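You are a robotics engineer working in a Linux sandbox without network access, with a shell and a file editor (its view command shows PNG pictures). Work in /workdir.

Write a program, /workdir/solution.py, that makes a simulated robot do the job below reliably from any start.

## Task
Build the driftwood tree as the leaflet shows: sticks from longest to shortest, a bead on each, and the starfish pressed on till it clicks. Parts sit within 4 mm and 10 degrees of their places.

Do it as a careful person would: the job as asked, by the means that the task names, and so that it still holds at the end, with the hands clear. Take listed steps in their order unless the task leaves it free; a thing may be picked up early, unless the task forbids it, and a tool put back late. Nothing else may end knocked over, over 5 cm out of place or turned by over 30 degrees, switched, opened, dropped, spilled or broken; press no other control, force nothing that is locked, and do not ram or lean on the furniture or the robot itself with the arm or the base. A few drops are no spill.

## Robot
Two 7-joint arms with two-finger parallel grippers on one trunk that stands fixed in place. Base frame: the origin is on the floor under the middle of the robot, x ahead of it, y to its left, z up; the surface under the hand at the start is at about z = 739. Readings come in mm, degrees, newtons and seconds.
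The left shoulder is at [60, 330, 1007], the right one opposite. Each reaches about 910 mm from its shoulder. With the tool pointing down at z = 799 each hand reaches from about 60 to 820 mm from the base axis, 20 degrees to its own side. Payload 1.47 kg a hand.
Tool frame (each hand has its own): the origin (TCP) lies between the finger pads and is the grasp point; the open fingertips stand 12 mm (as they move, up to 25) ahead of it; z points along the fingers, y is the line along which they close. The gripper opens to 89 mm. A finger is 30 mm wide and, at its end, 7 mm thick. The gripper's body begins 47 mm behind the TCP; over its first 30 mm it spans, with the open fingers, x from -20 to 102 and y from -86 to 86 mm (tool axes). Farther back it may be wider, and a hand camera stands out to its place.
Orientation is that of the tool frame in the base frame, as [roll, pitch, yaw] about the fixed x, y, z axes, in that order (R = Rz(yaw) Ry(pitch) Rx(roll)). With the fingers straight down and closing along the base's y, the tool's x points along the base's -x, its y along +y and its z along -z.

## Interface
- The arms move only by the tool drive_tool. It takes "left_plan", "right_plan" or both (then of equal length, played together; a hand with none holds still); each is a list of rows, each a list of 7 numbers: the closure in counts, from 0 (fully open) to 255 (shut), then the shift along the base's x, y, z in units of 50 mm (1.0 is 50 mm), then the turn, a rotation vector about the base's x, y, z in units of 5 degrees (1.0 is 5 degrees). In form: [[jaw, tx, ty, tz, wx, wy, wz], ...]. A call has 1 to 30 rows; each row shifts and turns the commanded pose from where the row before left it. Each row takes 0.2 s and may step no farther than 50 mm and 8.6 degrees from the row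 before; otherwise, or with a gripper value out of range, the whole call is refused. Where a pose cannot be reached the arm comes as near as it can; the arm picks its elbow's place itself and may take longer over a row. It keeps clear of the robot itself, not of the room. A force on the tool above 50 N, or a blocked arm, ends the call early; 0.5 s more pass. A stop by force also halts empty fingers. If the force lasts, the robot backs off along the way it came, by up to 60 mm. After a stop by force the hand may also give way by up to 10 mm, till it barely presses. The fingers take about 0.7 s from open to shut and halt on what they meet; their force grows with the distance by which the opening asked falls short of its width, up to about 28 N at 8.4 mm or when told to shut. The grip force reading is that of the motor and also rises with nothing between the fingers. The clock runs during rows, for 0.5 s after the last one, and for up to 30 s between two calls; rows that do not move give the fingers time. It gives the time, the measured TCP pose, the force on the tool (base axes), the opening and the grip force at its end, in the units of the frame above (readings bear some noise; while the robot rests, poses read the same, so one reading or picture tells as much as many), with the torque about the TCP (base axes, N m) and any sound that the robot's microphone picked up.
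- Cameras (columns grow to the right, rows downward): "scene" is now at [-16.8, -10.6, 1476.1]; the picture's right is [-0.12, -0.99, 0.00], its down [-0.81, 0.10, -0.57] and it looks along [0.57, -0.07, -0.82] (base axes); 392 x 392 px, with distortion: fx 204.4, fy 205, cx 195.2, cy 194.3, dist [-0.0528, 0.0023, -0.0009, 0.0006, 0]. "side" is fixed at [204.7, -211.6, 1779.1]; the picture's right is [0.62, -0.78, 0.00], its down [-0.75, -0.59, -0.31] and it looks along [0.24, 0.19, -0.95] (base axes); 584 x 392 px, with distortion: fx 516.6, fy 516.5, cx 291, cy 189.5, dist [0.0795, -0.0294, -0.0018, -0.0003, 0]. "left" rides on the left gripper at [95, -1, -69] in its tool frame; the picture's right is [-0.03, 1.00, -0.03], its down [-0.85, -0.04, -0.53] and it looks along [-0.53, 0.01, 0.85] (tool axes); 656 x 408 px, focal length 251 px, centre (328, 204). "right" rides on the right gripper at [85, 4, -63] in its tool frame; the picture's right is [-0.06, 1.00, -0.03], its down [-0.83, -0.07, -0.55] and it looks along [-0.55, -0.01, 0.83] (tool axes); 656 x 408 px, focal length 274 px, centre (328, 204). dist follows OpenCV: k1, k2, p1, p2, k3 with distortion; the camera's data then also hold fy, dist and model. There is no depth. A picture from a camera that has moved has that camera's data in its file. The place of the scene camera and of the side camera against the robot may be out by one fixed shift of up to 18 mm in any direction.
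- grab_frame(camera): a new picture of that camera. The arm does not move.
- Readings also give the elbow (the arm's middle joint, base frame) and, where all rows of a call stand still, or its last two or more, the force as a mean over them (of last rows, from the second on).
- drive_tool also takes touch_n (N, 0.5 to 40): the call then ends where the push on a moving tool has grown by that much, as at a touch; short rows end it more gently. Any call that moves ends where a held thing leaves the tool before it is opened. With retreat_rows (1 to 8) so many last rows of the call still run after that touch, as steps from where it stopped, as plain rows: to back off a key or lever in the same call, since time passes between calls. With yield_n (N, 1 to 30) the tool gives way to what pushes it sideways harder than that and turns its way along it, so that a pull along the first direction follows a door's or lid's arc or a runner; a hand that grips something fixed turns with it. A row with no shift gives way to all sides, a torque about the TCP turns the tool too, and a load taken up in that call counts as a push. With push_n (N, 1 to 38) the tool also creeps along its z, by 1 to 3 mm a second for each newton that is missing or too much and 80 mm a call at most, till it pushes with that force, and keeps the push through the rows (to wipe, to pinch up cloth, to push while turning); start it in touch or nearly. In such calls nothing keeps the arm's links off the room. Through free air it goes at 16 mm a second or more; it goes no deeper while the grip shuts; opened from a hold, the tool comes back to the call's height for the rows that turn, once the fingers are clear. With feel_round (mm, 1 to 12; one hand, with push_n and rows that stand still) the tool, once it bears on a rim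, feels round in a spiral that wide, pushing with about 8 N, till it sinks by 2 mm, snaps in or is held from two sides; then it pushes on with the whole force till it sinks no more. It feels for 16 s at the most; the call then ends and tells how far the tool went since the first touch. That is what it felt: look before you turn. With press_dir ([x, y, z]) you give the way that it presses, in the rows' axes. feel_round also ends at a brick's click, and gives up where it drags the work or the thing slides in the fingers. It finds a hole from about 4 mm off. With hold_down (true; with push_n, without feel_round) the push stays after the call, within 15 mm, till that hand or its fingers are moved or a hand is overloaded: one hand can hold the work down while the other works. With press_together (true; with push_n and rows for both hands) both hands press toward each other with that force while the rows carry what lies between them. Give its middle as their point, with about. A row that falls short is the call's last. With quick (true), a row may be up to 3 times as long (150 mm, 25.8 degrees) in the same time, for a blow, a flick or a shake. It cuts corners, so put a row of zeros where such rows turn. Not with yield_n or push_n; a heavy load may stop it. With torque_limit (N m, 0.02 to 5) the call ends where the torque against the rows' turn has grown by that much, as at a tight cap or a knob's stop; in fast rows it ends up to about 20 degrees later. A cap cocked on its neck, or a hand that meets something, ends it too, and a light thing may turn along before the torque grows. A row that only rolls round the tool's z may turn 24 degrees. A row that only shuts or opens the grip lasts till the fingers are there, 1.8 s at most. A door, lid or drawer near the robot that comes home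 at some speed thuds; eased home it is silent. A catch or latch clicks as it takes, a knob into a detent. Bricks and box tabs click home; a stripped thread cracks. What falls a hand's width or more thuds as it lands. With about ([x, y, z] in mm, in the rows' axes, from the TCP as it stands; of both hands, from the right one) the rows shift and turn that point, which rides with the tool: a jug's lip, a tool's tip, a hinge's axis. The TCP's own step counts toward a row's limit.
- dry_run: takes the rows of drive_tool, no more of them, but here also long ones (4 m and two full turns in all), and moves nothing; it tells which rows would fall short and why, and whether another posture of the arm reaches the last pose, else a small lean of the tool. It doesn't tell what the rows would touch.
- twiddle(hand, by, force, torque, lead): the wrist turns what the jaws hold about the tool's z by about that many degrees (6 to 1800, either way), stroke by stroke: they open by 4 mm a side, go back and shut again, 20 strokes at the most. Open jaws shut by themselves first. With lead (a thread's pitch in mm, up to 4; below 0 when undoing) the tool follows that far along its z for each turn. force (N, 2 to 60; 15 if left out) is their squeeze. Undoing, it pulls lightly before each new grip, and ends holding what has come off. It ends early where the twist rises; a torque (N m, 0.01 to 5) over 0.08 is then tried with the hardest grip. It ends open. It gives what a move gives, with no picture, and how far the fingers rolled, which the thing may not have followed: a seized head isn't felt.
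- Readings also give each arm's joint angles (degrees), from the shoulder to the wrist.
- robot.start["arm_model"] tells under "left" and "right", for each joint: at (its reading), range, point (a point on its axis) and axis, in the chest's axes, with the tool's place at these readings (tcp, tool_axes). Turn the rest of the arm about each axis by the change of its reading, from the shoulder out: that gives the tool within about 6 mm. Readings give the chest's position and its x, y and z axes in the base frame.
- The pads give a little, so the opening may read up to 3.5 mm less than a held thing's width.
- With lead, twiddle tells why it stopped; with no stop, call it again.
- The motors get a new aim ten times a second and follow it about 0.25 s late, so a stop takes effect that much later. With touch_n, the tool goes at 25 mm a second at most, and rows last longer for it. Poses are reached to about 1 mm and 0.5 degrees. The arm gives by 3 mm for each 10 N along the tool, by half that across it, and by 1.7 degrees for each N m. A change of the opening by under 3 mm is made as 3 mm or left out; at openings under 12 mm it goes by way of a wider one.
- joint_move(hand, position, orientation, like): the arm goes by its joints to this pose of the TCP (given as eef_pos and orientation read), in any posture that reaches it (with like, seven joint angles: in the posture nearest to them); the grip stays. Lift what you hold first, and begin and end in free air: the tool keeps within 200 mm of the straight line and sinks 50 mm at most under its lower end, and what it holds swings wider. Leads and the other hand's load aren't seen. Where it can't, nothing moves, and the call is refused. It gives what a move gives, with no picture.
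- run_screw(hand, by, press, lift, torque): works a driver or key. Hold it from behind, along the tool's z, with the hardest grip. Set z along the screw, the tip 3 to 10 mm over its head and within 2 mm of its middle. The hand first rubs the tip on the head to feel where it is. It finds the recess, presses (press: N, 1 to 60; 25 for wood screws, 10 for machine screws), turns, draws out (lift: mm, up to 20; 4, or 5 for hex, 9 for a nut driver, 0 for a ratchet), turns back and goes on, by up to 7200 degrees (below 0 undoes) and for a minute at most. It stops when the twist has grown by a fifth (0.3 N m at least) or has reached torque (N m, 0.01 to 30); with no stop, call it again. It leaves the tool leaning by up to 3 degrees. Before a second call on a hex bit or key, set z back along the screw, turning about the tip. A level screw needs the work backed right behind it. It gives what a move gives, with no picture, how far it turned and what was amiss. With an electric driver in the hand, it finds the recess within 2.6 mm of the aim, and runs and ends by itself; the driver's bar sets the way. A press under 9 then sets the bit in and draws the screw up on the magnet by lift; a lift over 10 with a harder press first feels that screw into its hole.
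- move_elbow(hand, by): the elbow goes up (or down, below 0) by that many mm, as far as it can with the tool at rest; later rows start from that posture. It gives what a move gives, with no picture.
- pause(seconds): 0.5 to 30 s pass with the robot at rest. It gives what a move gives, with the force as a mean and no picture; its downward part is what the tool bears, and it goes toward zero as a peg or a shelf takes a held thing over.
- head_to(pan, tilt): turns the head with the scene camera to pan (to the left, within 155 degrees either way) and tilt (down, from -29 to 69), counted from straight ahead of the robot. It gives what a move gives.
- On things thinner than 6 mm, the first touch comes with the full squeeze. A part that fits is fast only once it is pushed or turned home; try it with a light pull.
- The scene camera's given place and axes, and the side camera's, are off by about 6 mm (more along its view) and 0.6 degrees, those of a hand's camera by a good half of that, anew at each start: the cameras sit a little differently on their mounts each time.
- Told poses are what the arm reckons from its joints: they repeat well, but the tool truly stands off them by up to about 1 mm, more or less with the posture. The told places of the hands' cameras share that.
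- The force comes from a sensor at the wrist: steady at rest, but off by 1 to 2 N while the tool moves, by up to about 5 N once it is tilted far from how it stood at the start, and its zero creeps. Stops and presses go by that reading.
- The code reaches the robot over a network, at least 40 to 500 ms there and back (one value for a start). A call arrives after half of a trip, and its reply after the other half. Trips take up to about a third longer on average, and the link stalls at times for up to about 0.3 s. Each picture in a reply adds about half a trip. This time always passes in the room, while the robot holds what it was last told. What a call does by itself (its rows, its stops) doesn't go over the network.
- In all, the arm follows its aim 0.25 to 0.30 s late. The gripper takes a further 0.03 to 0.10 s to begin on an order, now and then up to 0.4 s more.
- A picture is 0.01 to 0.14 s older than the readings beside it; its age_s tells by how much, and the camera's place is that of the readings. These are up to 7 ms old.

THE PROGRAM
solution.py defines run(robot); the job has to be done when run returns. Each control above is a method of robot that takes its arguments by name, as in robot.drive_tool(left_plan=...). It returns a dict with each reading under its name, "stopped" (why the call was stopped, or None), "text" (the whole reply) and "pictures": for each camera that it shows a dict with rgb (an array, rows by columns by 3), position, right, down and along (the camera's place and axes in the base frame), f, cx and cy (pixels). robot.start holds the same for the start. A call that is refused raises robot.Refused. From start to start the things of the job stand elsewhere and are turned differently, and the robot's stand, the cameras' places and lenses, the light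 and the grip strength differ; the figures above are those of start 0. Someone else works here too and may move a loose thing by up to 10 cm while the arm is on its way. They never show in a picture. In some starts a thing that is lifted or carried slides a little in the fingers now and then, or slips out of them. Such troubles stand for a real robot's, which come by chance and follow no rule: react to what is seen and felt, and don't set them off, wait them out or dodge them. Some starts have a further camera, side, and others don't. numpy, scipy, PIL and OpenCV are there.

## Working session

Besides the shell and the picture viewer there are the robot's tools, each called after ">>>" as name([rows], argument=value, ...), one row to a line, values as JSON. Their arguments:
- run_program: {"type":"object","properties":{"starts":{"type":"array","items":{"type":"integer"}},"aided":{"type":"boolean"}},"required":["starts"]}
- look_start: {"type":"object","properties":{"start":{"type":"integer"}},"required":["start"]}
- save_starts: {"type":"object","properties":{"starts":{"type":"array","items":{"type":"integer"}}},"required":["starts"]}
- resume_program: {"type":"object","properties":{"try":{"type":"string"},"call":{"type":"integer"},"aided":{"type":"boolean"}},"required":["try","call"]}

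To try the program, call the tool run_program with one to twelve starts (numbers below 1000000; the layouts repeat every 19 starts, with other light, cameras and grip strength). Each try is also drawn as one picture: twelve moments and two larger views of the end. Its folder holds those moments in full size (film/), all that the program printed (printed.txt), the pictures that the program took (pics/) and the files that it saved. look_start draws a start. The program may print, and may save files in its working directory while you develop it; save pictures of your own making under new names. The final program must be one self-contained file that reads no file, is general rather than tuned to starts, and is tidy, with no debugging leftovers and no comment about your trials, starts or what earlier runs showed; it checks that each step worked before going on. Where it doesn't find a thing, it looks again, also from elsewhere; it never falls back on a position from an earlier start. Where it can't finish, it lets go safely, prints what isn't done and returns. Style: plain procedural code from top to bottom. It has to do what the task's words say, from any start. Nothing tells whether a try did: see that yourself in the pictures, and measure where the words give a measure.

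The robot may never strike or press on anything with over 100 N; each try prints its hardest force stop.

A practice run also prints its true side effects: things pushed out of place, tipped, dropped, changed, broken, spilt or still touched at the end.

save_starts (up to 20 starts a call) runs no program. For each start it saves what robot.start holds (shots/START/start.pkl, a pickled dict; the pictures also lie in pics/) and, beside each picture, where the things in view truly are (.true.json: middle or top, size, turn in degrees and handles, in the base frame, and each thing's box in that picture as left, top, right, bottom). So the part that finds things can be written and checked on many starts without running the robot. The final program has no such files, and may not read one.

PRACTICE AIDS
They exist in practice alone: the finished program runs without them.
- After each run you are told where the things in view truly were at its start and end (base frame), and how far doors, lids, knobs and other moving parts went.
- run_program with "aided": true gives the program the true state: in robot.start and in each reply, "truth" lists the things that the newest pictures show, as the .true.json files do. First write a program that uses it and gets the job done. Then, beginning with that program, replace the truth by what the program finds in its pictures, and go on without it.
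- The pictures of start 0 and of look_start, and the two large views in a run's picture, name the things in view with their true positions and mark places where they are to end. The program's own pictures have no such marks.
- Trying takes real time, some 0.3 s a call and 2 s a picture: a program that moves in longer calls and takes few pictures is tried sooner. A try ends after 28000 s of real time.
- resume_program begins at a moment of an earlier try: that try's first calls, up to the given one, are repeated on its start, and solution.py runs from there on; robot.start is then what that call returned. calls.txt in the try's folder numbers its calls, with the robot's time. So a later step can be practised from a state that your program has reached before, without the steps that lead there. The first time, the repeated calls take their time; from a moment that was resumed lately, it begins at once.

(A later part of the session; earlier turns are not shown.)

View /tmp/a.png

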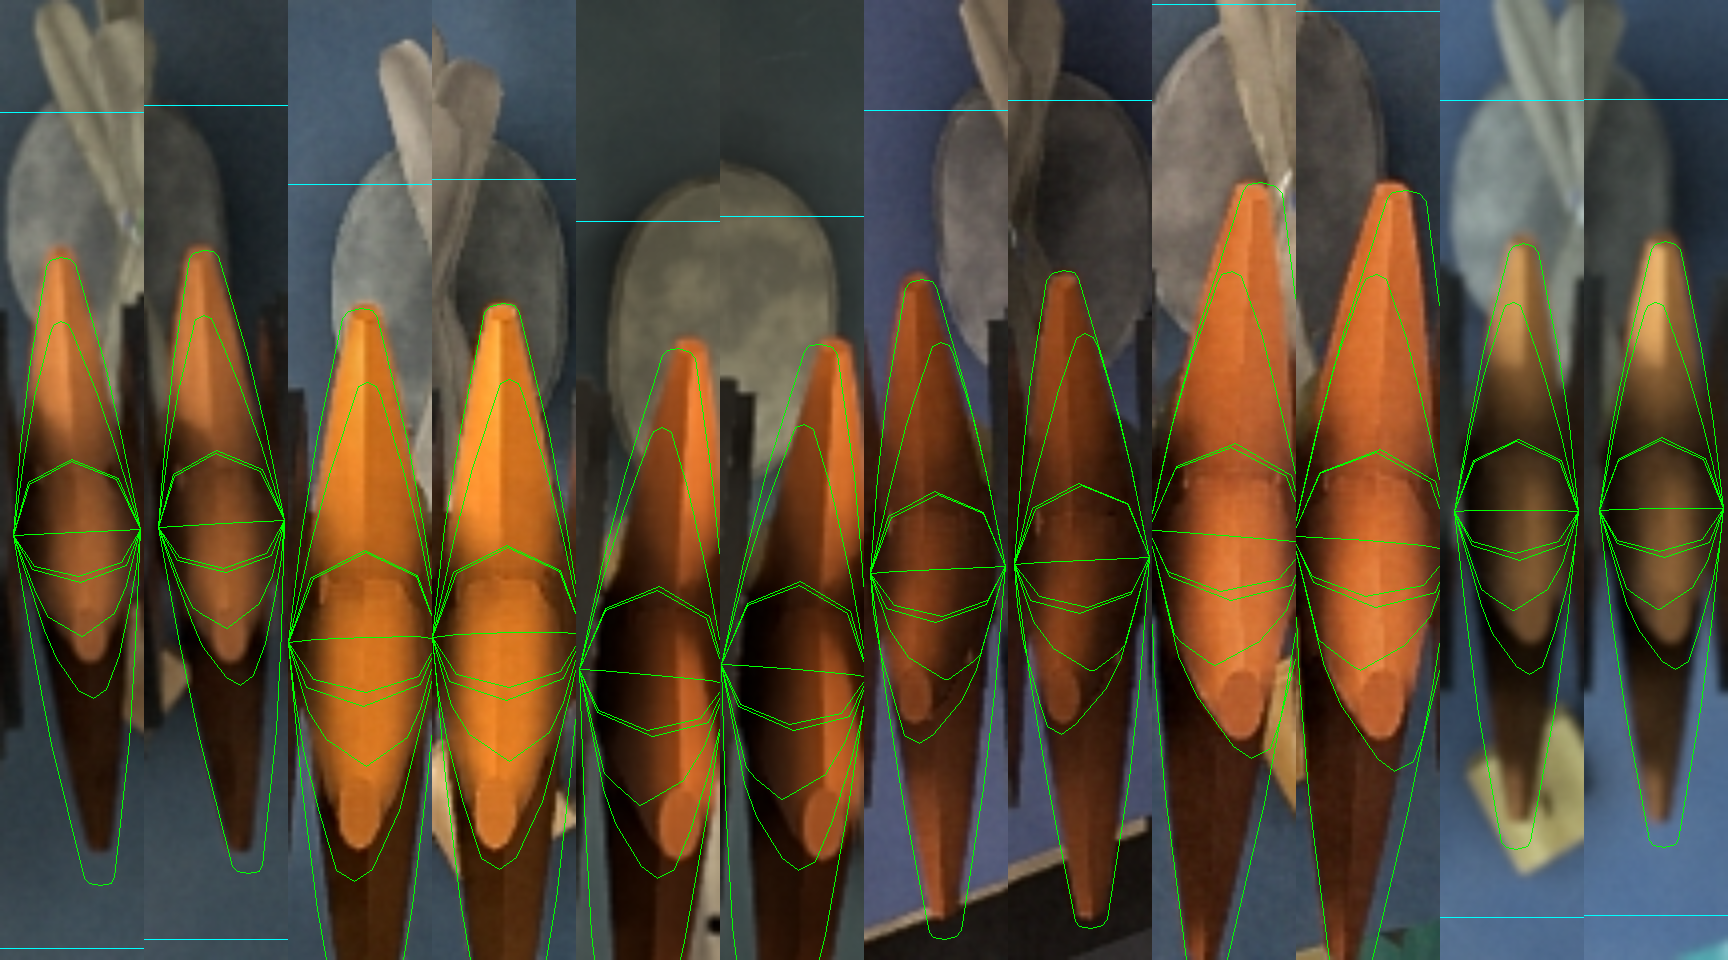

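```bash
cd /workdir && ls && cat dev/build.sh && cat dev/starstat.py && grep -n "def star_arms" -A25 src/*.py
```

```text
__pycache__
clean_046.py
dev
pics
runs
shots
solution.py
src
src_bak3
src_bak4
src_bak5
src_bak6
src_bak7
start0
view
worlds
#!/bin/bash
# build.sh [clean]
cd /workdir; cat src/[a-y]_*.py > solution.py
if [ "$1" != clean ]; then cat dev/wraps.py src/z_dev.py >> solution.py; fi
if [ "$1" = drops ]; then cat dev/drops.py >> solution.py; fi
python -m py_compile solution.py && wc -l solution.py
import sys,re,os;sys.path.insert(0,'/workdir/dev')
from off import *
C=[]
for f in sorted(glob.glob('/workdir/runs/0*/views.pkl')):
    d=f.split('/')[-2]
    if int(d[:3])<24: continue
    try: V=runviews(d,lambda m:m['built']==14 and m['truth'] and m['by'] in('aim_at_rod','check_from_above'))
    except Exception as e: continue
    for i,v in enumerate(V[:-2]):
        if v.m.by=='check_from_above' and V[i+1].m.by==V[i+2].m.by=='aim_at_rod':
            C.append((d,V[i:i+3]));break
pickle.dump(C,open('/tmp/stars.pkl','wb'))
for d,(c,a,b) in C:
    s=a.m.scale;h=level(a.heading)[:2]
    T=[[t for t in v.m.truth if 'starfish' in t['name']] for v in (c,a,b)]
    if not all(T):continue
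    tr=np.mean([(np.array(t[0]['centre'])-v.corner) for t,v in zip(T[1:],(a,b))],0)
    fits=[fit_star([v],v.corner+UP*(STAR_CENTRE*s-STAR_GRIP_HEIGHT),[v.heading],s) for v in (a,b)]
    est=[(f.xy-v.corner[:2])@h for f,v in zip(fits,(a,b))]
    L=open(f'/workdir/runs/{d}/log.txt').read().split('\n');i=[k for k,l in enumerate(L) if l.startswith(f'{b.m.n} ') and 'aim_at_rod ->' in l]
    need=n=np.nan
    if i:
        i=i[0];tip=[l for l in L[i-3:i] if 'rod_tip' in l];j=[k for k in range(i,len(L)) if 'start_on_rod' in L[k]]
        if tip and j:
            tip=np.array(eval(re.search(r'\[.*?\]',tip[-1])[0]));m=re.search(r'(\[.*?\]).* F \((.*?)\)',L[j[0]-1]);m0=re.search(r'F \((.*?)\)',L[i+1])
            if m and m0:
                F=np.array(m[2].split(),float)-np.array(m0[1].split(),float);need=(tip-eval(m[1]))[:2]@h;n=j[0]-i
    print(d,'lean %.0f'%np.degrees(np.arcsin(a.axes[2,0])),'true %.1f z%.1f tilt %d'%(tr[:2]@h,tr[2]-35.5*s+15.5,T[2][0]['tilt']),'est',np.round(est,1),'m %.2f'%fits[0].match,'dyaw %.1f'%wrap(fits[0].yaw-T[1][0]['yaw'],180),'onrod %.1f F %.1f n'%(need,F[:2]@h),n,'mount',a.arm.mount.round(1))
src/d_find.py:158:def star_arms(scale):
src/d_find.py-159-    """Points on each of the starfish's five arms about its centre; it spans x and stands along z."""
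src/d_find.py-160-    arm = np.array([(wide * np.cos(a), thick * np.sin(a), out) for a in np.arange(8) * np.pi / 4
src/d_find.py-161-                    for out, wide, thick in ((0, 8, 7), (11, 8, 5.5), (20, 6, 4), (31.5, 2.2, 1.5))])
src/d_find.py-162-    return scale * np.array([Rotation.from_euler("y", 72 * n, degrees=True).apply(arm) for n in range(5)])
src/d_find.py-163-
src/d_find.py-164-
src/d_find.py-165-def fit_star(views, centre, yaws, scale, kind="star"):
src/d_find.py-166-    """Shifts and turns a starfish, upright or fallen, till it covers the orange of the views best."""
src/d_find.py-167-    crops, arms = [], star_arms(scale) if kind == "star" else star_arms(scale)[..., [2, 0, 1]]
src/d_find.py-168-    for view in views:
src/d_find.py-169-        reach = 50 * scale * view.lens[0, 0] / np.linalg.norm(centre - view.told_place)
src/d_find.py-170-        low = np.int32(np.maximum(project(view, centre) - reach, 0))
src/d_find.py-171-        high = np.int32(project(view, centre) + reach)
src/d_find.py-172-        crops.append((view, low, orange_masks(view.image[low[1]:high[1], low[0]:high[0]] - view.arm.table_colour)))
src/d_find.py-173-
src/d_find.py-174-    def mismatch(guess):
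src/d_find.py-175-        points = at(guess, centre[2]) + arms @ Rotation.from_euler("z", guess[2], degrees=True).as_matrix().T
src/d_find.py-176-        overlaps = []
src/d_find.py-177-        for view, low, masks in crops:
src/d_find.py-178-            drawn = np.zeros(np.array(masks[0].shape) * 3, np.uint8)
src/d_find.py-179-            for pixels in project(view, points):
src/d_find.py-180-                cv2.fillConvexPoly(drawn, cv2.convexHull(np.int32((pixels - low) * 3 + 1.5)), 255)
src/d_find.py-181-            drawn = cv2.resize(drawn, masks[0].shape[::-1], interpolation=cv2.INTER_AREA) / 255
src/d_find.py-182-            overlaps.append(max(np.minimum(drawn, seen).sum() / (np.maximum(drawn, seen).sum() + 1) for seen in masks))
src/d_find.py-183-        return 1 - np.mean(overlaps)
```

```bash
cd /workdir; wc -l src/*
```

```text
  127 src/a_head.py
  205 src/b_move.py
  107 src/c_pics.py
  316 src/d_find.py
  352 src/e_plan.py
  149 src/f_look.py
  276 src/g_act.py
   94 src/h_run.py
   77 src/z_dev.py
 1703 total
```

```bash
cd /workdir && cat src/a_head.py src/f_look.py
```

```text
"""Builds the driftwood tree: sticks and beads threaded on the rod, the starfish pressed on top.

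Lengths are in mm, angles in degrees. A hand's pose is given by the place of the lower corner of
its fingertips, its heading (the level direction in which the fingers lean) and its lean from
straight down; a sixth number, if any, rolls it about the heading. A part is pinched with that
corner at its hole; with the hand leaning well over, the rod passes clear of the gripper and its
camera, so the part is led right down to its seat.
"""
from functools import lru_cache
from types import SimpleNamespace as Record

import cv2
import numpy as np
from scipy import ndimage, optimize
from scipy.spatial.transform import Rotation

# The kit at its nominal size; the size of the kit at hand is measured.
PART_COUNT = 15  # seven sticks, each with its bead, and the starfish
STAR_TURN = PART_COUNT - 1
STICK_LENGTHS = np.linspace(200, 57, 7)
STICK_TURNS = (0, 24, -19, 14, -21, 16, 1)  # of their middles from the stone's long axis, as in the leaflet's top view
WIDTH = {"stick": 24.0, "bead": 21.0, "star": 15.0, "fallen star": 40.0}  # where they are gripped
BREADTH = {"stick": 25.0, "bead": 21.0, "star": 15.0, "fallen star": 80.0}  # of what they cover of the table
HEIGHT = {"stick": 16.0, "bead": 11.4, "star": 71.0, "fallen star": 15.0}
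STONE_SIZE, STONE_HEIGHT = np.array([126.0, 108.0]), 38.0
ROD_RADIUS, ROD_HEIGHT, HOLE_RADIUS = 3.0, 247.0, 3.6
STAR_SPAN, STAR_CENTRE, BLOCK_HEIGHT, SOCKET_DEPTH = 61.0, 40.0, 13.4, 15.5
STAR_TOES = 25.5  # the tips of its two legs lie this far below its centre
LEAFLET_SIZE, LEAFLET_SLOPE = (420.0, 297.0), 60.0

# The robot.
HANDS = ("left", "right")
SIDE = {"left": 1, "right": -1}
CORNER = np.array([-15.0, 0.0, 25.0])  # of the fingertips, in the tool frame
FINGERTIPS = np.array([[15.0, 51.8, 11.4], [15.0, -51.8, 11.4]])  # their outer corners on the camera's side, when open
FULL_OPENING = 88.8
GRIP_HEIGHT = 1.2  # of that corner over the underside of a held stick or bead
STAR_GRIP_HEIGHT = 15.5  # and over that of the starfish's socket, clear of the peg of its block
HOVER = 80.0  # height over its grip from which a part is looked at once more
PAD_MIDDLE = {58: 0, 45: 0, 30: 2.5, 15: 6, 0: 15, -15: 24}  # ahead of the corner at a part's height, by lean
RIGHTING_LEAN = 60  # with which a fallen starfish is gripped, to be stood up by a quarter turn of the hand
TIPPING_ROLL = 42  # from which a stick or bead that stands on its side falls flat
UPPER_ARM, FOREARM, WRIST_OFFSET, WRIST_BEHIND, ARM_RADIUS = 298.0, 351.0, 76.0, 272.0, 48.0
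FOREARM_KINK, FOREARM_CRANK = 13.0, 52.0  # its angle from the line to the elbow, and its offset along the wrist's hinge
REACH = 615.0  # from the shoulder to the wrist, with some to spare
SURVEY_POSES = ((400, 230, -120, 22), (430, 70, -60, 42), (560, 230, 0, 32), (380, 330, 50, 32))  # left hand's
SURVEY_SHIFTS = (0, -20, -35)  # of these from one look round to the next
UP = np.array([0.0, 0.0, 1.0])
CIRCLE = np.array([[np.cos(angle), np.sin(angle), 0.0] for angle in np.radians(np.arange(0, 360, 15))])

# What is brighter than this in a picture has lost its colour, and counts as warm as white things are beside the table.
GLARE, WHITE_WARMTH = 225.0, 0.3

# The part of the room that is mapped: lowest x and y, and extent.
AREA_ORIGIN, AREA_SIZE = np.array([150.0, -580.0]), (760, 1200)
CELL = 2  # of the height maps
CLUTTER_HEIGHT = 45.0  # taken for things that are not of the kit
TABLE_MARGIN = 30.0  # nothing is laid down this near to its edge

# Grades of room round a hand, tightest first: the opening over the part's width, the margins
# for the fingers, the hand and the arm, and what the grade adds to the cost of a way.
CLEARANCES = ((5, (-4, 0, 4), 40), (6, (-2, 0, 8), 25), (7, (0, 2, 8), 14), (8, (2, 4, 18), 3.5),
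              (14, (2, 8, 18), 1.5), (16, (8, 18, 30), 0))
ELBOW_ROOM = 110.0  # parts this near to one that cannot be gripped are cleared away
DETOUR_COST = 5.0  # of laying a part down and taking it anew


class Trouble(Exception):
    """A step did not go as it should."""


def without(records, record):
    return [other for other in records if other is not record]


def changed(record, **changes):
    return Record(**{**vars(record), **changes})


# ---------------------------------------------------------------- geometry

def level(angle):
    """The level unit vector at this angle from the base's x axis."""
    return np.array([np.cos(np.radians(angle)), np.sin(np.radians(angle)), 0.0])


def bearing(vector):
    return np.degrees(np.arctan2(vector[1], vector[0]))


def wrap(angle, period=360.0):
    return (angle + period / 2) % period - period / 2


def at(xy, z):
    return np.array([xy[0], xy[1], z])


def apart(a, b):
    """Level distance between two places."""
    return np.hypot(a[0] - b[0], a[1] - b[1])


def attitude(heading, lean, roll=0.0):
    return Rotation.from_euler("ZXY", [heading, roll, -lean], degrees=True).as_matrix() @ np.diag([1.0, -1, -1])


def disc(diameter):
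    size = int(diameter) | 1
    return cv2.getStructuringElement(cv2.MORPH_ELLIPSE, (size, size))


def on_map(cells, places):
    """What a map of the room holds at these places; 0 outside it."""
    indices = (np.reshape(places[..., :2], (-1, 2)) - AREA_ORIGIN) / CELL
    return ndimage.map_coordinates(cells, indices.T, order=0).reshape(places.shape[:-1])


def outline(points):
    """Middle, direction, length and mean width of a patch of points, one for each square mm."""
    middle = points.mean(0)
    axis = np.linalg.eigh(np.cov(points.T))[1][:, 1]
    length = np.ptp((points - middle) @ axis)
    return Record(xy=middle, yaw=wrap(bearing(axis), 180), length=length, width=len(points) / length,
                  breadth=np.ptp((points - middle) @ [-axis[1], axis[0]]))


# ---------------------------------------------------------------- looking round

def look(arm):
    come_to_rest(arm)
    return make_view(arm, arm.robot.grab_frame(camera=arm.name)["pictures"][arm.name])


def look_wide(arm):
    if arm.jaw:
        set_jaw(arm, FULL_OPENING)
        rest(arm, 1)
    return look(arm)


def look_from(world, xy, headings=range(0, 360, 30), lean=32):
    """A view with a hand's camera over this place, taken by whichever arm gets there more easily."""
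    options = []
    for arm in world.arms.values():
        for heading in headings:
            corner = at(xy - (attitude(heading, lean) @ (arm.eye - CORNER))[:2], swing_height(world))
            pose = over(arm, pose_for(arm, corner, heading, lean), corner[2])
            options.append((strain(arm, pose) + arm.parked + apart(pose, corner) / 10, arm, pose))
    for _, arm, pose in sorted(options, key=lambda option: option[0])[:8]:
        make_room_for(world, arm)
        if swing_to(world, arm, pose):
            return look_wide(arm)
    raise Trouble("no camera gets to where it has to look")


def sweep(world, aside):
    """Views of the whole work area from both hands; aside shifts the places they are taken from."""
    views = []
    for arm in world.arms.values():
        rise(arm, swing_height(world))
    for arm in sorted(world.arms.values(), key=lambda arm: arm.parked):
        make_room_for(world, arm)
        own, side = [], SIDE[arm.name]
        for x, y, heading, lean in SURVEY_POSES:
            pose = np.array([x + aside, side * (y + aside), swing_height(world), side * heading, lean])
            if swing_to(world, arm, pose):
                own.append(look_wide(arm))
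        if own:
            learn_table_colour(arm, own, world.table)
        views += own
    return views


def update_parts(world, views):
    """Brings the list of loose parts up to date with what these views show."""
    seen = [group[0] for group in group_sightings(views, world.table, 10)]
    for part in seen:
        part.xy = part.hole
        part.number = abs(STICK_LENGTHS * world.scale - part.length).argmin() if part.kind == "stick" else None

    def same(new, old):
        if new.colour != old.colour:
            return False
        return apart(new.xy, old.xy) < 15 if old.kind == "bead" else new.number == old.number

    def gone(old):
        middle = at(old.xy, world.table + grip_height(world, old) + 7) + 7 * CIRCLE
        return any(is_table(sample(view, middle)).mean() > 0.6 for view in views)

    known = [old for old in world.loose if not gone(old)]
    star = not any(old.colour == "orange" and old.match for old in known) and spot_star(views, world)
    if star:
        seen.append(star)
        world.block = star.xy if world.block is None else world.block
    world.loose = seen + [old for old in known if not any(same(new, old) for new in seen)]


def find_stone(world, views):
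    """Finds the bare stone in these views and measures it in one more, from straight above."""
    stones = [stone for stone in (spot_stone(view, world.table) for view in views) if stone]
    if not stones:
        return
    views.append(look_from(world, min(stones, key=lambda stone: stone.slant).xy))
    stone = spot_stone(views[-1], world.table)
    if stone:
        stone.yaw = stone_direction(views[-1], stone, world.table)
        world.stone, world.top, world.tips = stone, stone, [at(stone.xy, world.table + ROD_HEIGHT * world.scale)]


def first_survey(world, aside):
    """Finds the table, the kit and the leaflet, and reads the leaflet."""
    views = sweep(world, aside)
    calibrate(world, views)
    lengths = [group[0].length for group in group_sightings(views, world.table, 10) if group[0].kind == "stick"]
    if len(lengths) < 4:
        raise Trouble("the sticks are not in sight")
    world.scale = min(np.arange(0.88, 1.22, 0.002),
                      key=lambda scale: np.abs(np.subtract.outer(lengths, STICK_LENGTHS * scale)).min(1).sum())
    world.stone, world.loose, world.block, world.first_room = None, [], None, np.zeros((1, 1))
    find_stone(world, views)
    if not world.stone:
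        raise Trouble("the stone is not in sight")
    update_parts(world, views)
    bare = bare_table(views, world.table)
    world.leaflet = spot_leaflet(bare, world.stone)
    map_room(world, bare)
    front = world.leaflet.xy - (120 - aside) * level(world.leaflet.yaw)[:2]
    colours = read_bead_colours(look_from(world, front, world.leaflet.yaw + np.array([-15, 0, 15]), 58), world)
    if len(world.loose) != PART_COUNT:
        raise Trouble(f"{len(world.loose)} parts are in sight instead of {PART_COUNT}")
    if sorted(part.number for part in world.loose if part.kind == "stick") != list(range(len(STICK_LENGTHS))):
        raise Trouble("the sticks cannot be told apart by their lengths")
    if sorted(colours or []) != sorted(part.colour for part in world.loose if part.kind == "bead"):
        raise Trouble("the beads on the leaflet are not those on the table")
    world.colours, world.kit, world.first_room = colours, list(world.loose), world.room


def parts_for(world, built, among):
    """Those among some parts that would do as the next one on a tree of so many."""
    if built == STAR_TURN:
        return [part for part in among if part.colour == "orange"]
    if built % 2:
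        return [part for part in among if part.colour == world.colours[built // 2]]
    return [part for part in among if part.kind == "stick" and part.number == built // 2]


def is_on_tree(world, part):
    """Whether a look at the tree shows this part on top, rather than the one before it."""
    view = look_from(world, world.stone.xy - [50, 0])
    if part.kind == "star":
        centre = rod_tip(world) + UP * (STAR_CENTRE - SOCKET_DEPTH) * world.scale
        return fit_star([view], centre, range(0, 180, 15), world.scale).match > 0.5
    ring = at(world.stone.xy, world.table + seat_height(world, world.built + 1)) + 7.5 * CIRCLE
    warm = np.median(sample(view, ring)[:, 0])
    return abs(warm - part.warm) < abs(warm - world.top.warm)


def look_again(world, setbacks, way):
    """After a first setback a look from over its place, after further ones over the whole table."""
    if setbacks == 1 and way:
        update_parts(world, [look_from(world, way.part.xy)])
        return
    views = sweep(world, SURVEY_SHIFTS[setbacks % 3])
    if not world.built:
        find_stone(world, views)
    update_parts(world, views)
    if world.built < STAR_TURN and not parts_for(world, world.built, world.loose):
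        taken = world.first_room + tree_heights(world, world.built) > 0
        for part in world.loose:
            taken |= part_footprint(world, part, 2)
        stray = spot_stray(views, world, parts_for(world, world.built, world.kit)[0], taken)
        world.loose += [stray] if stray else []
    map_room(world, bare_table(views, world.table))
```

```bash
cd /workdir && cat src/g_act.py src/h_run.py
```

```text
# ---------------------------------------------------------------- handling parts

def check_from_above(world, arm, part):
    """Measures a part's place once more from just over it."""
    view = look(arm)
    if part.kind == "star":
        star = fit_star([view], star_centre(world, part.xy), [part.yaw], world.scale)
        xy, there = star.xy, star.match > 0.6 and abs(wrap(star.yaw - part.yaw, 180)) < 10
    else:
        top = world.table + HEIGHT[part.kind] * world.scale
        xy, depth = dark_spot(view, part.xy, top, 7)
        rim = sample(view, at(xy, top) + 7 * CIRCLE)
        there = depth > 0.1 and np.median(tints(rim)[part.colour.replace("wood", "white")]) > 1
    if not there or apart(xy, part.xy) > 6:
        raise Trouble(f"the {part.kind} is no longer where it was")
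    part.xy = xy


def feel_down(arm, part, z, leeway):
    """Lowers the open fingers round a part to the height of the grip; beside one that lies, they feel for the table."""
    if part.stray:
        if go_to_height(arm, z + 25, touch=5):
            raise Trouble(f"something is in the way to the {part.kind}")
        go_to_height(arm, z - 5, 1.5, touch=3)
    elif go_to_height(arm, z + (0 if part.kind == "star" else 10), touch=5):
        raise Trouble(f"something is in the way to the {part.kind}")
    elif part.kind == "star":
        return
    elif not go_to_height(arm, z - 12, 1.5, touch=3) or arm.corner[2] > z + leeway:
        raise Trouble("the table is not felt where it was seen")
    if part.stray or arm.corner[2] < z + 2:
        shift(arm, UP * (GRIP_HEIGHT + 0.3))


def way_out(world, part):
    """The level shift that takes a part out from under the branches."""
    tree, outward = tree_heights(world, world.built) > 0, level(bearing(part.xy - world.stone.xy))
    for distance in range(0, 120, 10):
        if not tree[part_footprint(world, changed(part, xy=part.xy + distance * outward[:2]), 8)].any():
            break
    return distance * outward


def pick_up(world, way):
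    """Comes down round a part, grips it and lifts it off the table."""
    arm, part, grip = way.arm, way.part, way.grip
    width = WIDTH[part.kind] * world.scale
    set_jaw(arm, width + 20)
    come_down(arm, raised(grip.pose, grip.pose[2] + HOVER))
    if not part.stray:
        check_from_above(world, arm, part)
    corner = at(part.xy, grip.pose[2]) - grip.short * level(grip.pose[3])
    set_jaw(arm, grip.opening)
    settle_at(arm, at(corner, arm.corner[2] - 15))
    feel_down(arm, part, corner[2], 6 if way.laid else 3)
    squeeze(arm, width - 8 if part.kind == "fallen star" else 0)
    rest(arm)
    if abs(arm.opening - width) > (14 if part.stray else 8 if way.laid else 5):
        raise Trouble(f"the fingers did not close on the {part.kind}")
    world.held = Record(part=part, home=pose_of(arm), opening=grip.opening, on_rod=False, tries=0)
    squeeze(arm, arm.opening - 3.5)
    if part.stray:
        shift(arm, way_out(world, part) + 4 * UP, 5, touch=12)
    shift(arm, 25 * UP, 10)


def put_down(arm, pose, via):
    """Carries the held part at the height via to a pose on the table, and lowers it till it bears."""
    rise(arm, via)
    come_down(arm, raised(pose, min(pose[2] + 40, via)))
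    if not go_to_height(arm, pose[2] + 9, touch=5):
        go_to_height(arm, pose[2] - 9, 1.5, touch=3)


def tip_over(world, way):
    """Takes a part that has been laid down on its side by its top, and rolls it over till it falls flat."""
    arm, thickness = way.arm, way.arm.opening
    for roll in tipping_rolls(world, way, obstacles(world, world.built, [way.part])):
        top, rolled, off = tipping_poses(world, way.part, pose_of(arm), roll)
        if can_reach(arm, [top, rolled, off]):
            set_jaw(arm, thickness + 8)
            rest(arm)
            move_to(arm, top, 10)
            squeeze(arm)
            rest(arm)
            move_to(arm, rolled)
            set_jaw(arm, arm.opening + 8)
            rest(arm)
            upright = raised(off[:5], off[2] + 30)
            drive(arm, rows_between(rolled, off, arm.jaw, 5, 8) + rows_between(off, upright, arm.jaw, 10, 8))
            return
    world.failed.append(way)


def let_go(world, arm, opening):
    set_jaw(arm, opening)
    world.held = None
    rest(arm)
    shift(arm, 20 * UP, 10)
    rise(arm, swing_height(world))


def sight_rod_tip(world, views):
    """Where the rod's tip is: as these views show it, unless earlier sightings speak against them."""
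    known, last, well_known = rod_tip(world), world.tips[-1], len(world.tips) > 2
    tip, clearness = spot_rod_tip(views, known, 8, world.scale)
    if clearness > 0.45:
        world.tips.append(tip)
        world.stone.xy = rod_tip(world)[:2]
    if well_known and (clearness <= 0.45 or np.linalg.norm(tip - [known, last], axis=1).min() > 3):
        return known
    if clearness < 0.25:
        raise Trouble("the rod's tip is not in sight")
    return tip


def aim_at_rod(world, arm, heading, lean):
    """Looks at the rod's tip from both sides; gives the pose that sets the held part's hole on it."""
    kind, views = world.held.part.kind, []
    for pose in aiming_poses(world, heading, lean):
        move_to(arm, pose)
        views.append(look(arm))
    tip = sight_rod_tip(world, views)
    if kind == "star":
        centres = [view.corner + UP * (STAR_CENTRE * world.scale - STAR_GRIP_HEIGHT) for view in views]
        fits = [fit_star([view], centre, [heading], world.scale) for view, centre in zip(views, centres)]
        ahead = np.mean([fit.xy - view.corner[:2] for fit, view in zip(fits, views)], 0) @ level(heading)[:2]
        heading -= np.mean([fit.yaw for fit in fits]) - arm.heading
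        return np.r_[tip - ahead * level(heading) + UP * STAR_GRIP_HEIGHT, heading, lean]
    (ahead, left), clearness = spot_hole_in_hand(views, kind, world.scale)
    if clearness < 0.35:
        raise Trouble(f"the {kind} has shifted in the fingers")
    return np.r_[tip - ahead * level(heading) - left * level(heading + 90) + UP * GRIP_HEIGHT, heading, lean]


def start_on_rod(arm, aim):
    """Lowers the hole over the rod's tip, trying round the aim if it bears on the rim; tells whether it went on."""
    move_to(arm, raised(aim, aim[2] + 14))
    for miss, turn in ((0, 0), (2, 0), (2, 180), (2, 90), (2, 270), (4, 0), (4, 180)):
        settle_at(arm, aim[:3] + miss * level(arm.heading + turn) + 8 * UP)
        go_to_height(arm, aim[2] - 9, 1.5, touch=9)
        if arm.corner[2] < aim[2] - 6:
            return True
        go_to_height(arm, aim[2] + 8, 10)
    return False


def lead_down(world, arm, seat, lift):
    """Leads a threaded part down the rod till it bears on the tree, or to lift above that; tells whether it bears."""
    seat += world.seat_error
    for _ in range(6):
        stopped = arm.corner[2] > seat + 9 and go_to_height(arm, seat + max(lift, 7), touch=6)
        if not stopped and (lift or not go_to_height(arm, seat - 10, 2, touch=6)):
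            return False
        if arm.corner[2] < seat + 6:
            world.seat_error += (arm.corner[2] - seat) / 2
            return True
        rest(arm)
        shift(arm, UP + np.clip(at(arm.force, 0) * 0.3, -1.2, 1.2))
    return False


def press_home(arm):
    """Presses straight down, a little harder each time, and eases off again; tells whether it clicked."""
    rest(arm)
    unloaded, place = arm.force, arm.corner
    if not go_to_height(arm, place[2] - 22, 1.5, touch=6):
        raise Trouble("the starfish found no seat")
    seat, clicked = arm.corner[2], False
    for _ in range(24):
        clicked = "snap" in arm.heard or "click" in arm.heard
        if clicked or (arm.force - unloaded)[2] > 40 or arm.corner[2] < seat - 6:
            break
        shift(arm, at(0.7 * (place - arm.corner), -2.5))
    for _ in range(16):
        push = (arm.force - unloaded)[2]
        if push < 1.5:
            break
        shift(arm, at(0.7 * (place - arm.corner), np.clip(0.35 * push, 1.2, 5)))
        clicked = clicked or "snap" in arm.heard
    return clicked


def press_from_above(world):
    """Presses on the top of a starfish that sits on the rod, with the shut fingers."""
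    top = rod_tip(world) + UP * (HEIGHT["star"] - SOCKET_DEPTH) * world.scale
    poses = [(arm, pose_for(arm, top + 40 * UP + CORNER[0] * attitude(heading, lean)[:, 0], heading, lean))
             for arm in world.arms.values() for heading in range(0, 360, 45) for lean in (0, 15)]
    for arm, pose in sorted(poses, key=lambda option: strain(*option) + option[1][4] / 3)[:10]:
        make_room_for(world, arm)
        if swing_to(world, arm, raised(pose, pose[2] + 40)) and can_reach(arm, [raised(pose, top[2] - 30)]):
            set_jaw(arm, 0.3)
            go_to_height(arm, pose[2] - 25)
            world.clicked = press_home(arm)
            go_to_height(arm, pose[2] + 40)
            break
    if not world.clicked:
        raise Trouble("the starfish did not click")


def count_in(world, part):
    world.loose = without(world.loose, part)
    world.top, world.built, world.carried, world.failed = part, world.built + 1, None, []


def add_to_tree(world, way):
    """Takes a part from the table to its seat on the tree."""
    arm, part, end = way.arm, way.part, way.end
    pick_up(world, way)
    world.carried = part
    rise(arm, carry_height(world))
    if not any(start_on_rod(arm, aim_at_rod(world, arm, *end.pose[3:])) for _ in range(2)):
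        raise Trouble("the hole does not go over the rod")
    world.held.on_rod = True
    if part.kind == "star":
        world.topped = True
        squeeze(arm)
        seated = world.clicked = press_home(arm)
    else:
        seated = lead_down(world, arm, end.pose[2], end.lift)
        if arm.corner[2] > max(rod_tip(world)[2] - 4, end.pose[2] + end.lift + 9):
            world.held.on_rod = False
            raise Trouble(f"the {part.kind} rests on the rod's tip")
    let_go(world, arm, end.opening)
    if not seated and not is_on_tree(world, part):
        raise Trouble(f"the {part.kind} is not on the tree")
    count_in(world, part)


def lay_aside(world, way):
    """Moves a part to a better place on the table, the right way up, and looks how it lies there."""
    arm, part = way.arm, way.part
    pick_up(world, way)
    on_side = may_be_on_side(part) and arm.opening < (WIDTH[part.kind] + HEIGHT[part.kind]) / 2 * world.scale
    put_down(arm, way.end.pose, passage_height(world, way))
    if on_side:
        tip_over(world, way)
    let_go(world, arm, way.end.opening)
    world.loose = without(world.loose, part) + ([] if on_side else [way.laid])
    update_parts(world, [look_from(world, way.laid.xy)])


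def resting_pose(world, arm, held):
    """Where to put a held part back: where it lay, but the starfish on the bare table, away from its peg."""
    if held.part.kind == "star":
        maps = obstacles(world, world.built, [held.part])
        for laid in free_places(world, held.part, maps):
            for stance in grips(world, arm, laid, arm.lean, maps):
                if stance.cost < 1.5:
                    return stance.pose
    return held.home


def put_back(world, arm, held):
    """Takes a held part back to the table; if that failed before, with the arm unwound first, or else straight down."""
    pose = resting_pose(world, arm, held)
    held.tries += 1
    if held.tries in (2, 3):
        swing_to(world, arm, over(arm, pose, swing_height(world)))
    if held.tries <= 3:
        put_down(arm, pose, carry_height(world))
    elif held.tries == 4:
        go_to_height(arm, pose[2], touch=5)


def make_safe(world):
    """After trouble: a part still held goes back on the table, and the hands rise clear."""
    for arm in world.arms.values():
        if arm.empty_under:
            held = world.held
            if held and arm.opening > arm.empty_under and not held.on_rod and arm.corner[2] > held.home[2] + 5:
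                put_back(world, arm, held)
            let_go(world, arm, max(arm.opening, 20) + 8)
        rise(arm, carry_height(world))


# ---------------------------------------------------------------- the job

def last_turn(world, part):
    """How many parts the tree will have, at the most, when this one is due."""
    return max((built for built in range(PART_COUNT) if parts_for(world, built, [part])), default=0)


def is_shut_in(world, part):
    """Whether the branches will keep the hands from a part by the time of its turn."""
    turn = last_turn(world, part)
    if part.kind == "star" or turn <= world.built or apart(part.xy, world.stone.xy) > 220:
        return False
    maps = obstacles(world, turn, [other for other in world.loose if other.kind != "star"])
    covered = (tree_heights(world, turn)[part_footprint(world, part, 4)] > seat_height(world, 0) + 1).any()
    return covered or all(grip.cost > 7 for arm in world.arms.values() for grip in loose_grips(world, arm, part, maps))


def choose_way(world):
    """Decides what to move next and brings a hand over it: a part that the next stick would shut in,
    else the part that is due, to the tree or to a better place, else a part that lies in its way."""
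    if world.built in (0, 2, 4):
        for part in world.loose:
            way = is_shut_in(world, part) and approach(world, ways_aside(world, part, last_turn(world, part)))
            if way:
                return way
    parts = parts_for(world, world.built, world.loose)
    if not parts:
        raise Trouble("the next part is not in sight")
    ways = [way for part in parts if not part.stray for way in
            ways_to_tree(world, part, placings(world, part, world.built), obstacles(world, world.built, [part]))]
    way = (approach(world, [way for way in ways if way.cost < DETOUR_COST + 3])
           or approach(world, ways + ways_aside(world, parts[0], world.built)))
    round_it = part_footprint(world, parts[0], 0.8 * ELBOW_ROOM)
    for other in sorted(world.loose, key=lambda other: apart(other.xy, parts[0].xy))[1:]:
        if not way and other.kind != "star" and (part_footprint(world, other) & round_it).any():
            way = approach(world, ways_aside(world, other, last_turn(world, other), away_from=parts[0]))
    if not way:
        raise Trouble(f"no hand can get at the next {parts[0].kind}")
    return way


def take_stock(world, setbacks, way):
    """After a setback, on the given way if any: finds out where things are now."""
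    make_safe(world)
    if world.carried and is_on_tree(world, world.carried):
        count_in(world, world.carried)
    elif world.colours:
        world.carried, world.loose = None, without(world.loose, way and way.part)
        look_again(world, setbacks, way)


def build(world):
    """Surveys the table and builds the tree, taking stock anew after each setback."""
    setbacks, detours, way = 0, 0, None
    while not world.clicked and setbacks < 8 and detours < 12:
        try:
            if setbacks:
                take_stock(world, setbacks, way)
            way = None
            if not world.colours:
                first_survey(world, SURVEY_SHIFTS[setbacks % 3])
            elif world.built == PART_COUNT:
                press_from_above(world)
            else:
                way = choose_way(world)
                if way.laid:
                    lay_aside(world, way)
                else:
                    add_to_tree(world, way)
                detours = detours + 1 if way.laid else 0
            setbacks = 0
        except Trouble as trouble:
            print(f"Setback: {trouble}.")
            setbacks += 1
            world.failed += [way] if way else []


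def run(robot):
    world = Record(arms={name: make_arm(robot, name) for name in HANDS}, table=739.0, scale=1.16, colours=None,
                   built=0, loose=[], held=None, carried=None, failed=[], seat_error=0.0, topped=False, clicked=False)
    build(world)
    try:
        make_safe(world)
        for arm in world.arms.values():
            park(world, arm)
    except Trouble as trouble:
        print(f"The hands may not be clear: {trouble}.")
    if world.clicked:
        print("The tree is built.")
    elif world.built == PART_COUNT:
        print("Not done: the starfish is on the rod but has not clicked home.")
    else:
        sticks, beads = 7 - (world.built + 1) // 2, 7 - world.built // 2
        print(f"Not done: {sticks} sticks, {beads} beads and the starfish are not on the tree.")
```

```bash
cd /workdir && time python dev/starstat.py 2>&1 | cut -c1-130
```

```text
028_start20 lean 46 true -1.3 z0.2 tilt 0 est [0.4 0.4] m 0.82 dyaw 0.1 onrod -0.0 F 2.7 n 4 mount [ 2.  -0.4  2.6  0.3  0.1  0.2]
031_start15 lean 36 true -2.8 z-1.1 tilt 0 est [-0.5  0.2] m 0.79 dyaw 0.6 onrod -0.9 F 2.7 n 4 mount [-1.7  0.3  0.2 -0.2  0.1 -0
031_start21 lean 36 true -1.1 z0.3 tilt 0 est [1.7 2. ] m 0.80 dyaw 0.2 onrod 0.6 F 3.0 n 5 mount [ 1.4 -0.2  0.4 -0.4  0.1  0. ]
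031_start30 lean 36 true -1.6 z-3.5 tilt 0 est [0.2 1.4] m 0.76 dyaw 0.1 onrod -0.5 F 3.1 n 5 mount [-0.2 -4.  -7.5  0.  -0.3  0.2
031_start31 lean 36 true -1.5 z-1.8 tilt 0 est [1.4 1.6] m 0.79 dyaw -1.0 onrod -0.6 F 0.3 n 8 mount [-0.6 -1.  -3.2 -0.1  0.3  0.
031_start35 lean 36 true -0.5 z-0.0 tilt 0 est [1.4 2.1] m 0.76 dyaw 0.7 onrod 1.5 F 2.4 n 4 mount [-1.   1.1  3.   0.2 -0.1 -0.3]
031_start36 lean 36 true 0.5 z0.9 tilt 0 est [0.4 0.9] m 0.83 dyaw 0.4 onrod 0.3 F 0.2 n 4 mount [-0.6 -1.5  9.1 -0.  -0.2  0.1]
031_start37 lean 36 true -2.0 z-2.8 tilt 0 est [-1.6 -0.7] m 0.79 dyaw 1.0 onrod -1.1 F 0.2 n 4 mount [-2.1 -1.6  7.2 -0.2  0.5  0
031_start38 lean 36 true -0.3 z-0.4 tilt 4 est [0.6 0.8] m 0.78 dyaw -0.3 onrod 2.4 F -0.1 n 11 mount [-0.6  2.8  7.9 -0.1  0.2 -0
032_start22 lean 36 true -1.4 z-2.7 tilt 0 est [-1.3 -1.4] m 0.80 dyaw 1.2 onrod nan F 0.2 n nan mount [ 3.5 -0.1  3.9  0.  -0.2 -
033_start22 lean 36 true -2.7 z-2.8 tilt 0 est [-2.2 -1.7] m 0.80 dyaw 1.5 onrod -1.9 F -0.1 n 4 mount [ 3.   0.4  5.1  0.1 -0.2 -
044_start1023 lean 36 true -0.2 z-0.1 tilt 0 est [1.  1.8] m 0.77 dyaw 0.5 onrod 0.2 F 0.1 n 4 mount [ 1.7  0.8  2.1 -0.2  0.3 -0.
044_start1024 lean 36 true 0.2 z-0.3 tilt 0 est [2.3 1.8] m 0.77 dyaw -1.5 onrod 0.9 F 2.7 n 4 mount [ 2.1 -0.5  1.  -0.1 -0.1  0.
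044_start1043 lean 36 true 1.0 z-1.2 tilt 0 est [3.9 1.4] m 0.81 dyaw -0.4 onrod 1.7 F -0.1 n 4 mount [-3.3  0.8 -0.2 -0.6 -0.1  0
044_start1049 lean 36 true -1.1 z-2.0 tilt 0 est [2.3 1.5] m 0.78 dyaw 1.7 onrod 0.8 F 2.3 n 4 mount [ 3.4 -3.2 -1.3 -0.   0.2 -0.
044_start1075 lean 36 true -1.0 z-1.1 tilt 0 est [-0.5 -0.1] m 0.78 dyaw -1.3 onrod -0.5 F 0.1 n 4 mount [ 2.5  1.   1.  -0.5  0.3
044_start1078 lean 36 true 0.2 z1.6 tilt 0 est [ 3.1 -0. ] m 0.78 dyaw -0.3 onrod 1.1 F 0.4 n 5 mount [ 4.1  1.9  5.2  0.2 -0.7  0
044_start1083 lean 36 true -2.6 z0.6 tilt 0 est [-1.1 -1.3] m 0.78 dyaw -0.2 onrod -1.9 F 0.1 n 4 mount [ 1.6  1.  13.5 -0.3 -0.3 
044_start1090 lean 36 true -0.2 z-0.0 tilt 0 est [1.5 2. ] m 0.75 dyaw 1.7 onrod 1.2 F 2.5 n 4 mount [ 3.1  1.2  7.   0.2 -0.1 -0.
044_start1108 lean 36 true -1.9 z-1.0 tilt 0 est [ 0.8 -0.6] m 0.78 dyaw 1.1 onrod -0.3 F 2.7 n 5 mount [-0.4 -1.4  4.3 -0.2 -0.1 
044_start1116 lean 36 true -0.9 z-0.1 tilt 0 est [-0.1 -0.9] m 0.84 dyaw 1.3 onrod -0.3 F -1.9 n 4 mount [ 1.4  3.9  9.5 -0.2  0.3
045_start107 lean 46 true -2.8 z-1.6 tilt 1 est [-1.9 -1.2] m 0.80 dyaw -0.5 onrod -1.6 F 2.8 n 6 mount [ 4.6 -1.   3.6 -0.   0.  
045_start1090 lean 36 true -1.3 z-0.1 tilt 0 est [1.1 0.6] m 0.74 dyaw 0.7 onrod 0.3 F 2.3 n 6 mount [ 3.   1.1  7.   0.2 -0.  -0.
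047_start112 lean 36 true -1.1 z-1.3 tilt 0 est [1.2 1.7] m 0.80 dyaw 0.2 onrod 0.0 F 3.3 n 6 mount [ 0.5 -2.2  5.1 -0.2  0.2  0. 
047_start120 lean 36 true -2.7 z-0.5 tilt 0 est [-0.5 -0.6] m 0.74 dyaw -0.3 onrod -1.0 F 2.2 n 7 mount [-2.2  2.6  0.9 -0.4  0.2 
050_start112 lean 36 true -0.3 z-0.3 tilt 0 est [2.4 1.6] m 0.82 dyaw -0.3 onrod nan F 2.2 n nan mount [ 0.5 -2.2  5.2 -0.2  0.2  
050_start114 lean 36 true -3.4 z-0.9 tilt 1 est [0.3 0.7] m 0.77 dyaw -0.2 onrod nan F 2.2 n nan mount [-0.4 -2.4  2.7 -0.3 -0.2 -
050_start119 lean 36 true -1.3 z-2.4 tilt 0 est [1.8 1.5] m 0.79 dyaw 0.6 onrod nan F 1.8 n nan mount [ 0.8  0.6 -2.1  0.1 -0.2  0
050_start120 lean 36 true -0.7 z-0.6 tilt 0 est [0.4 1. ] m 0.73 dyaw -0.5 onrod nan F 2.2 n nan mount [-2.4  2.6  0.6 -0.4  0.2 -
real	0m6.950s
user	0m6.524s
sys	0m0.542s
```

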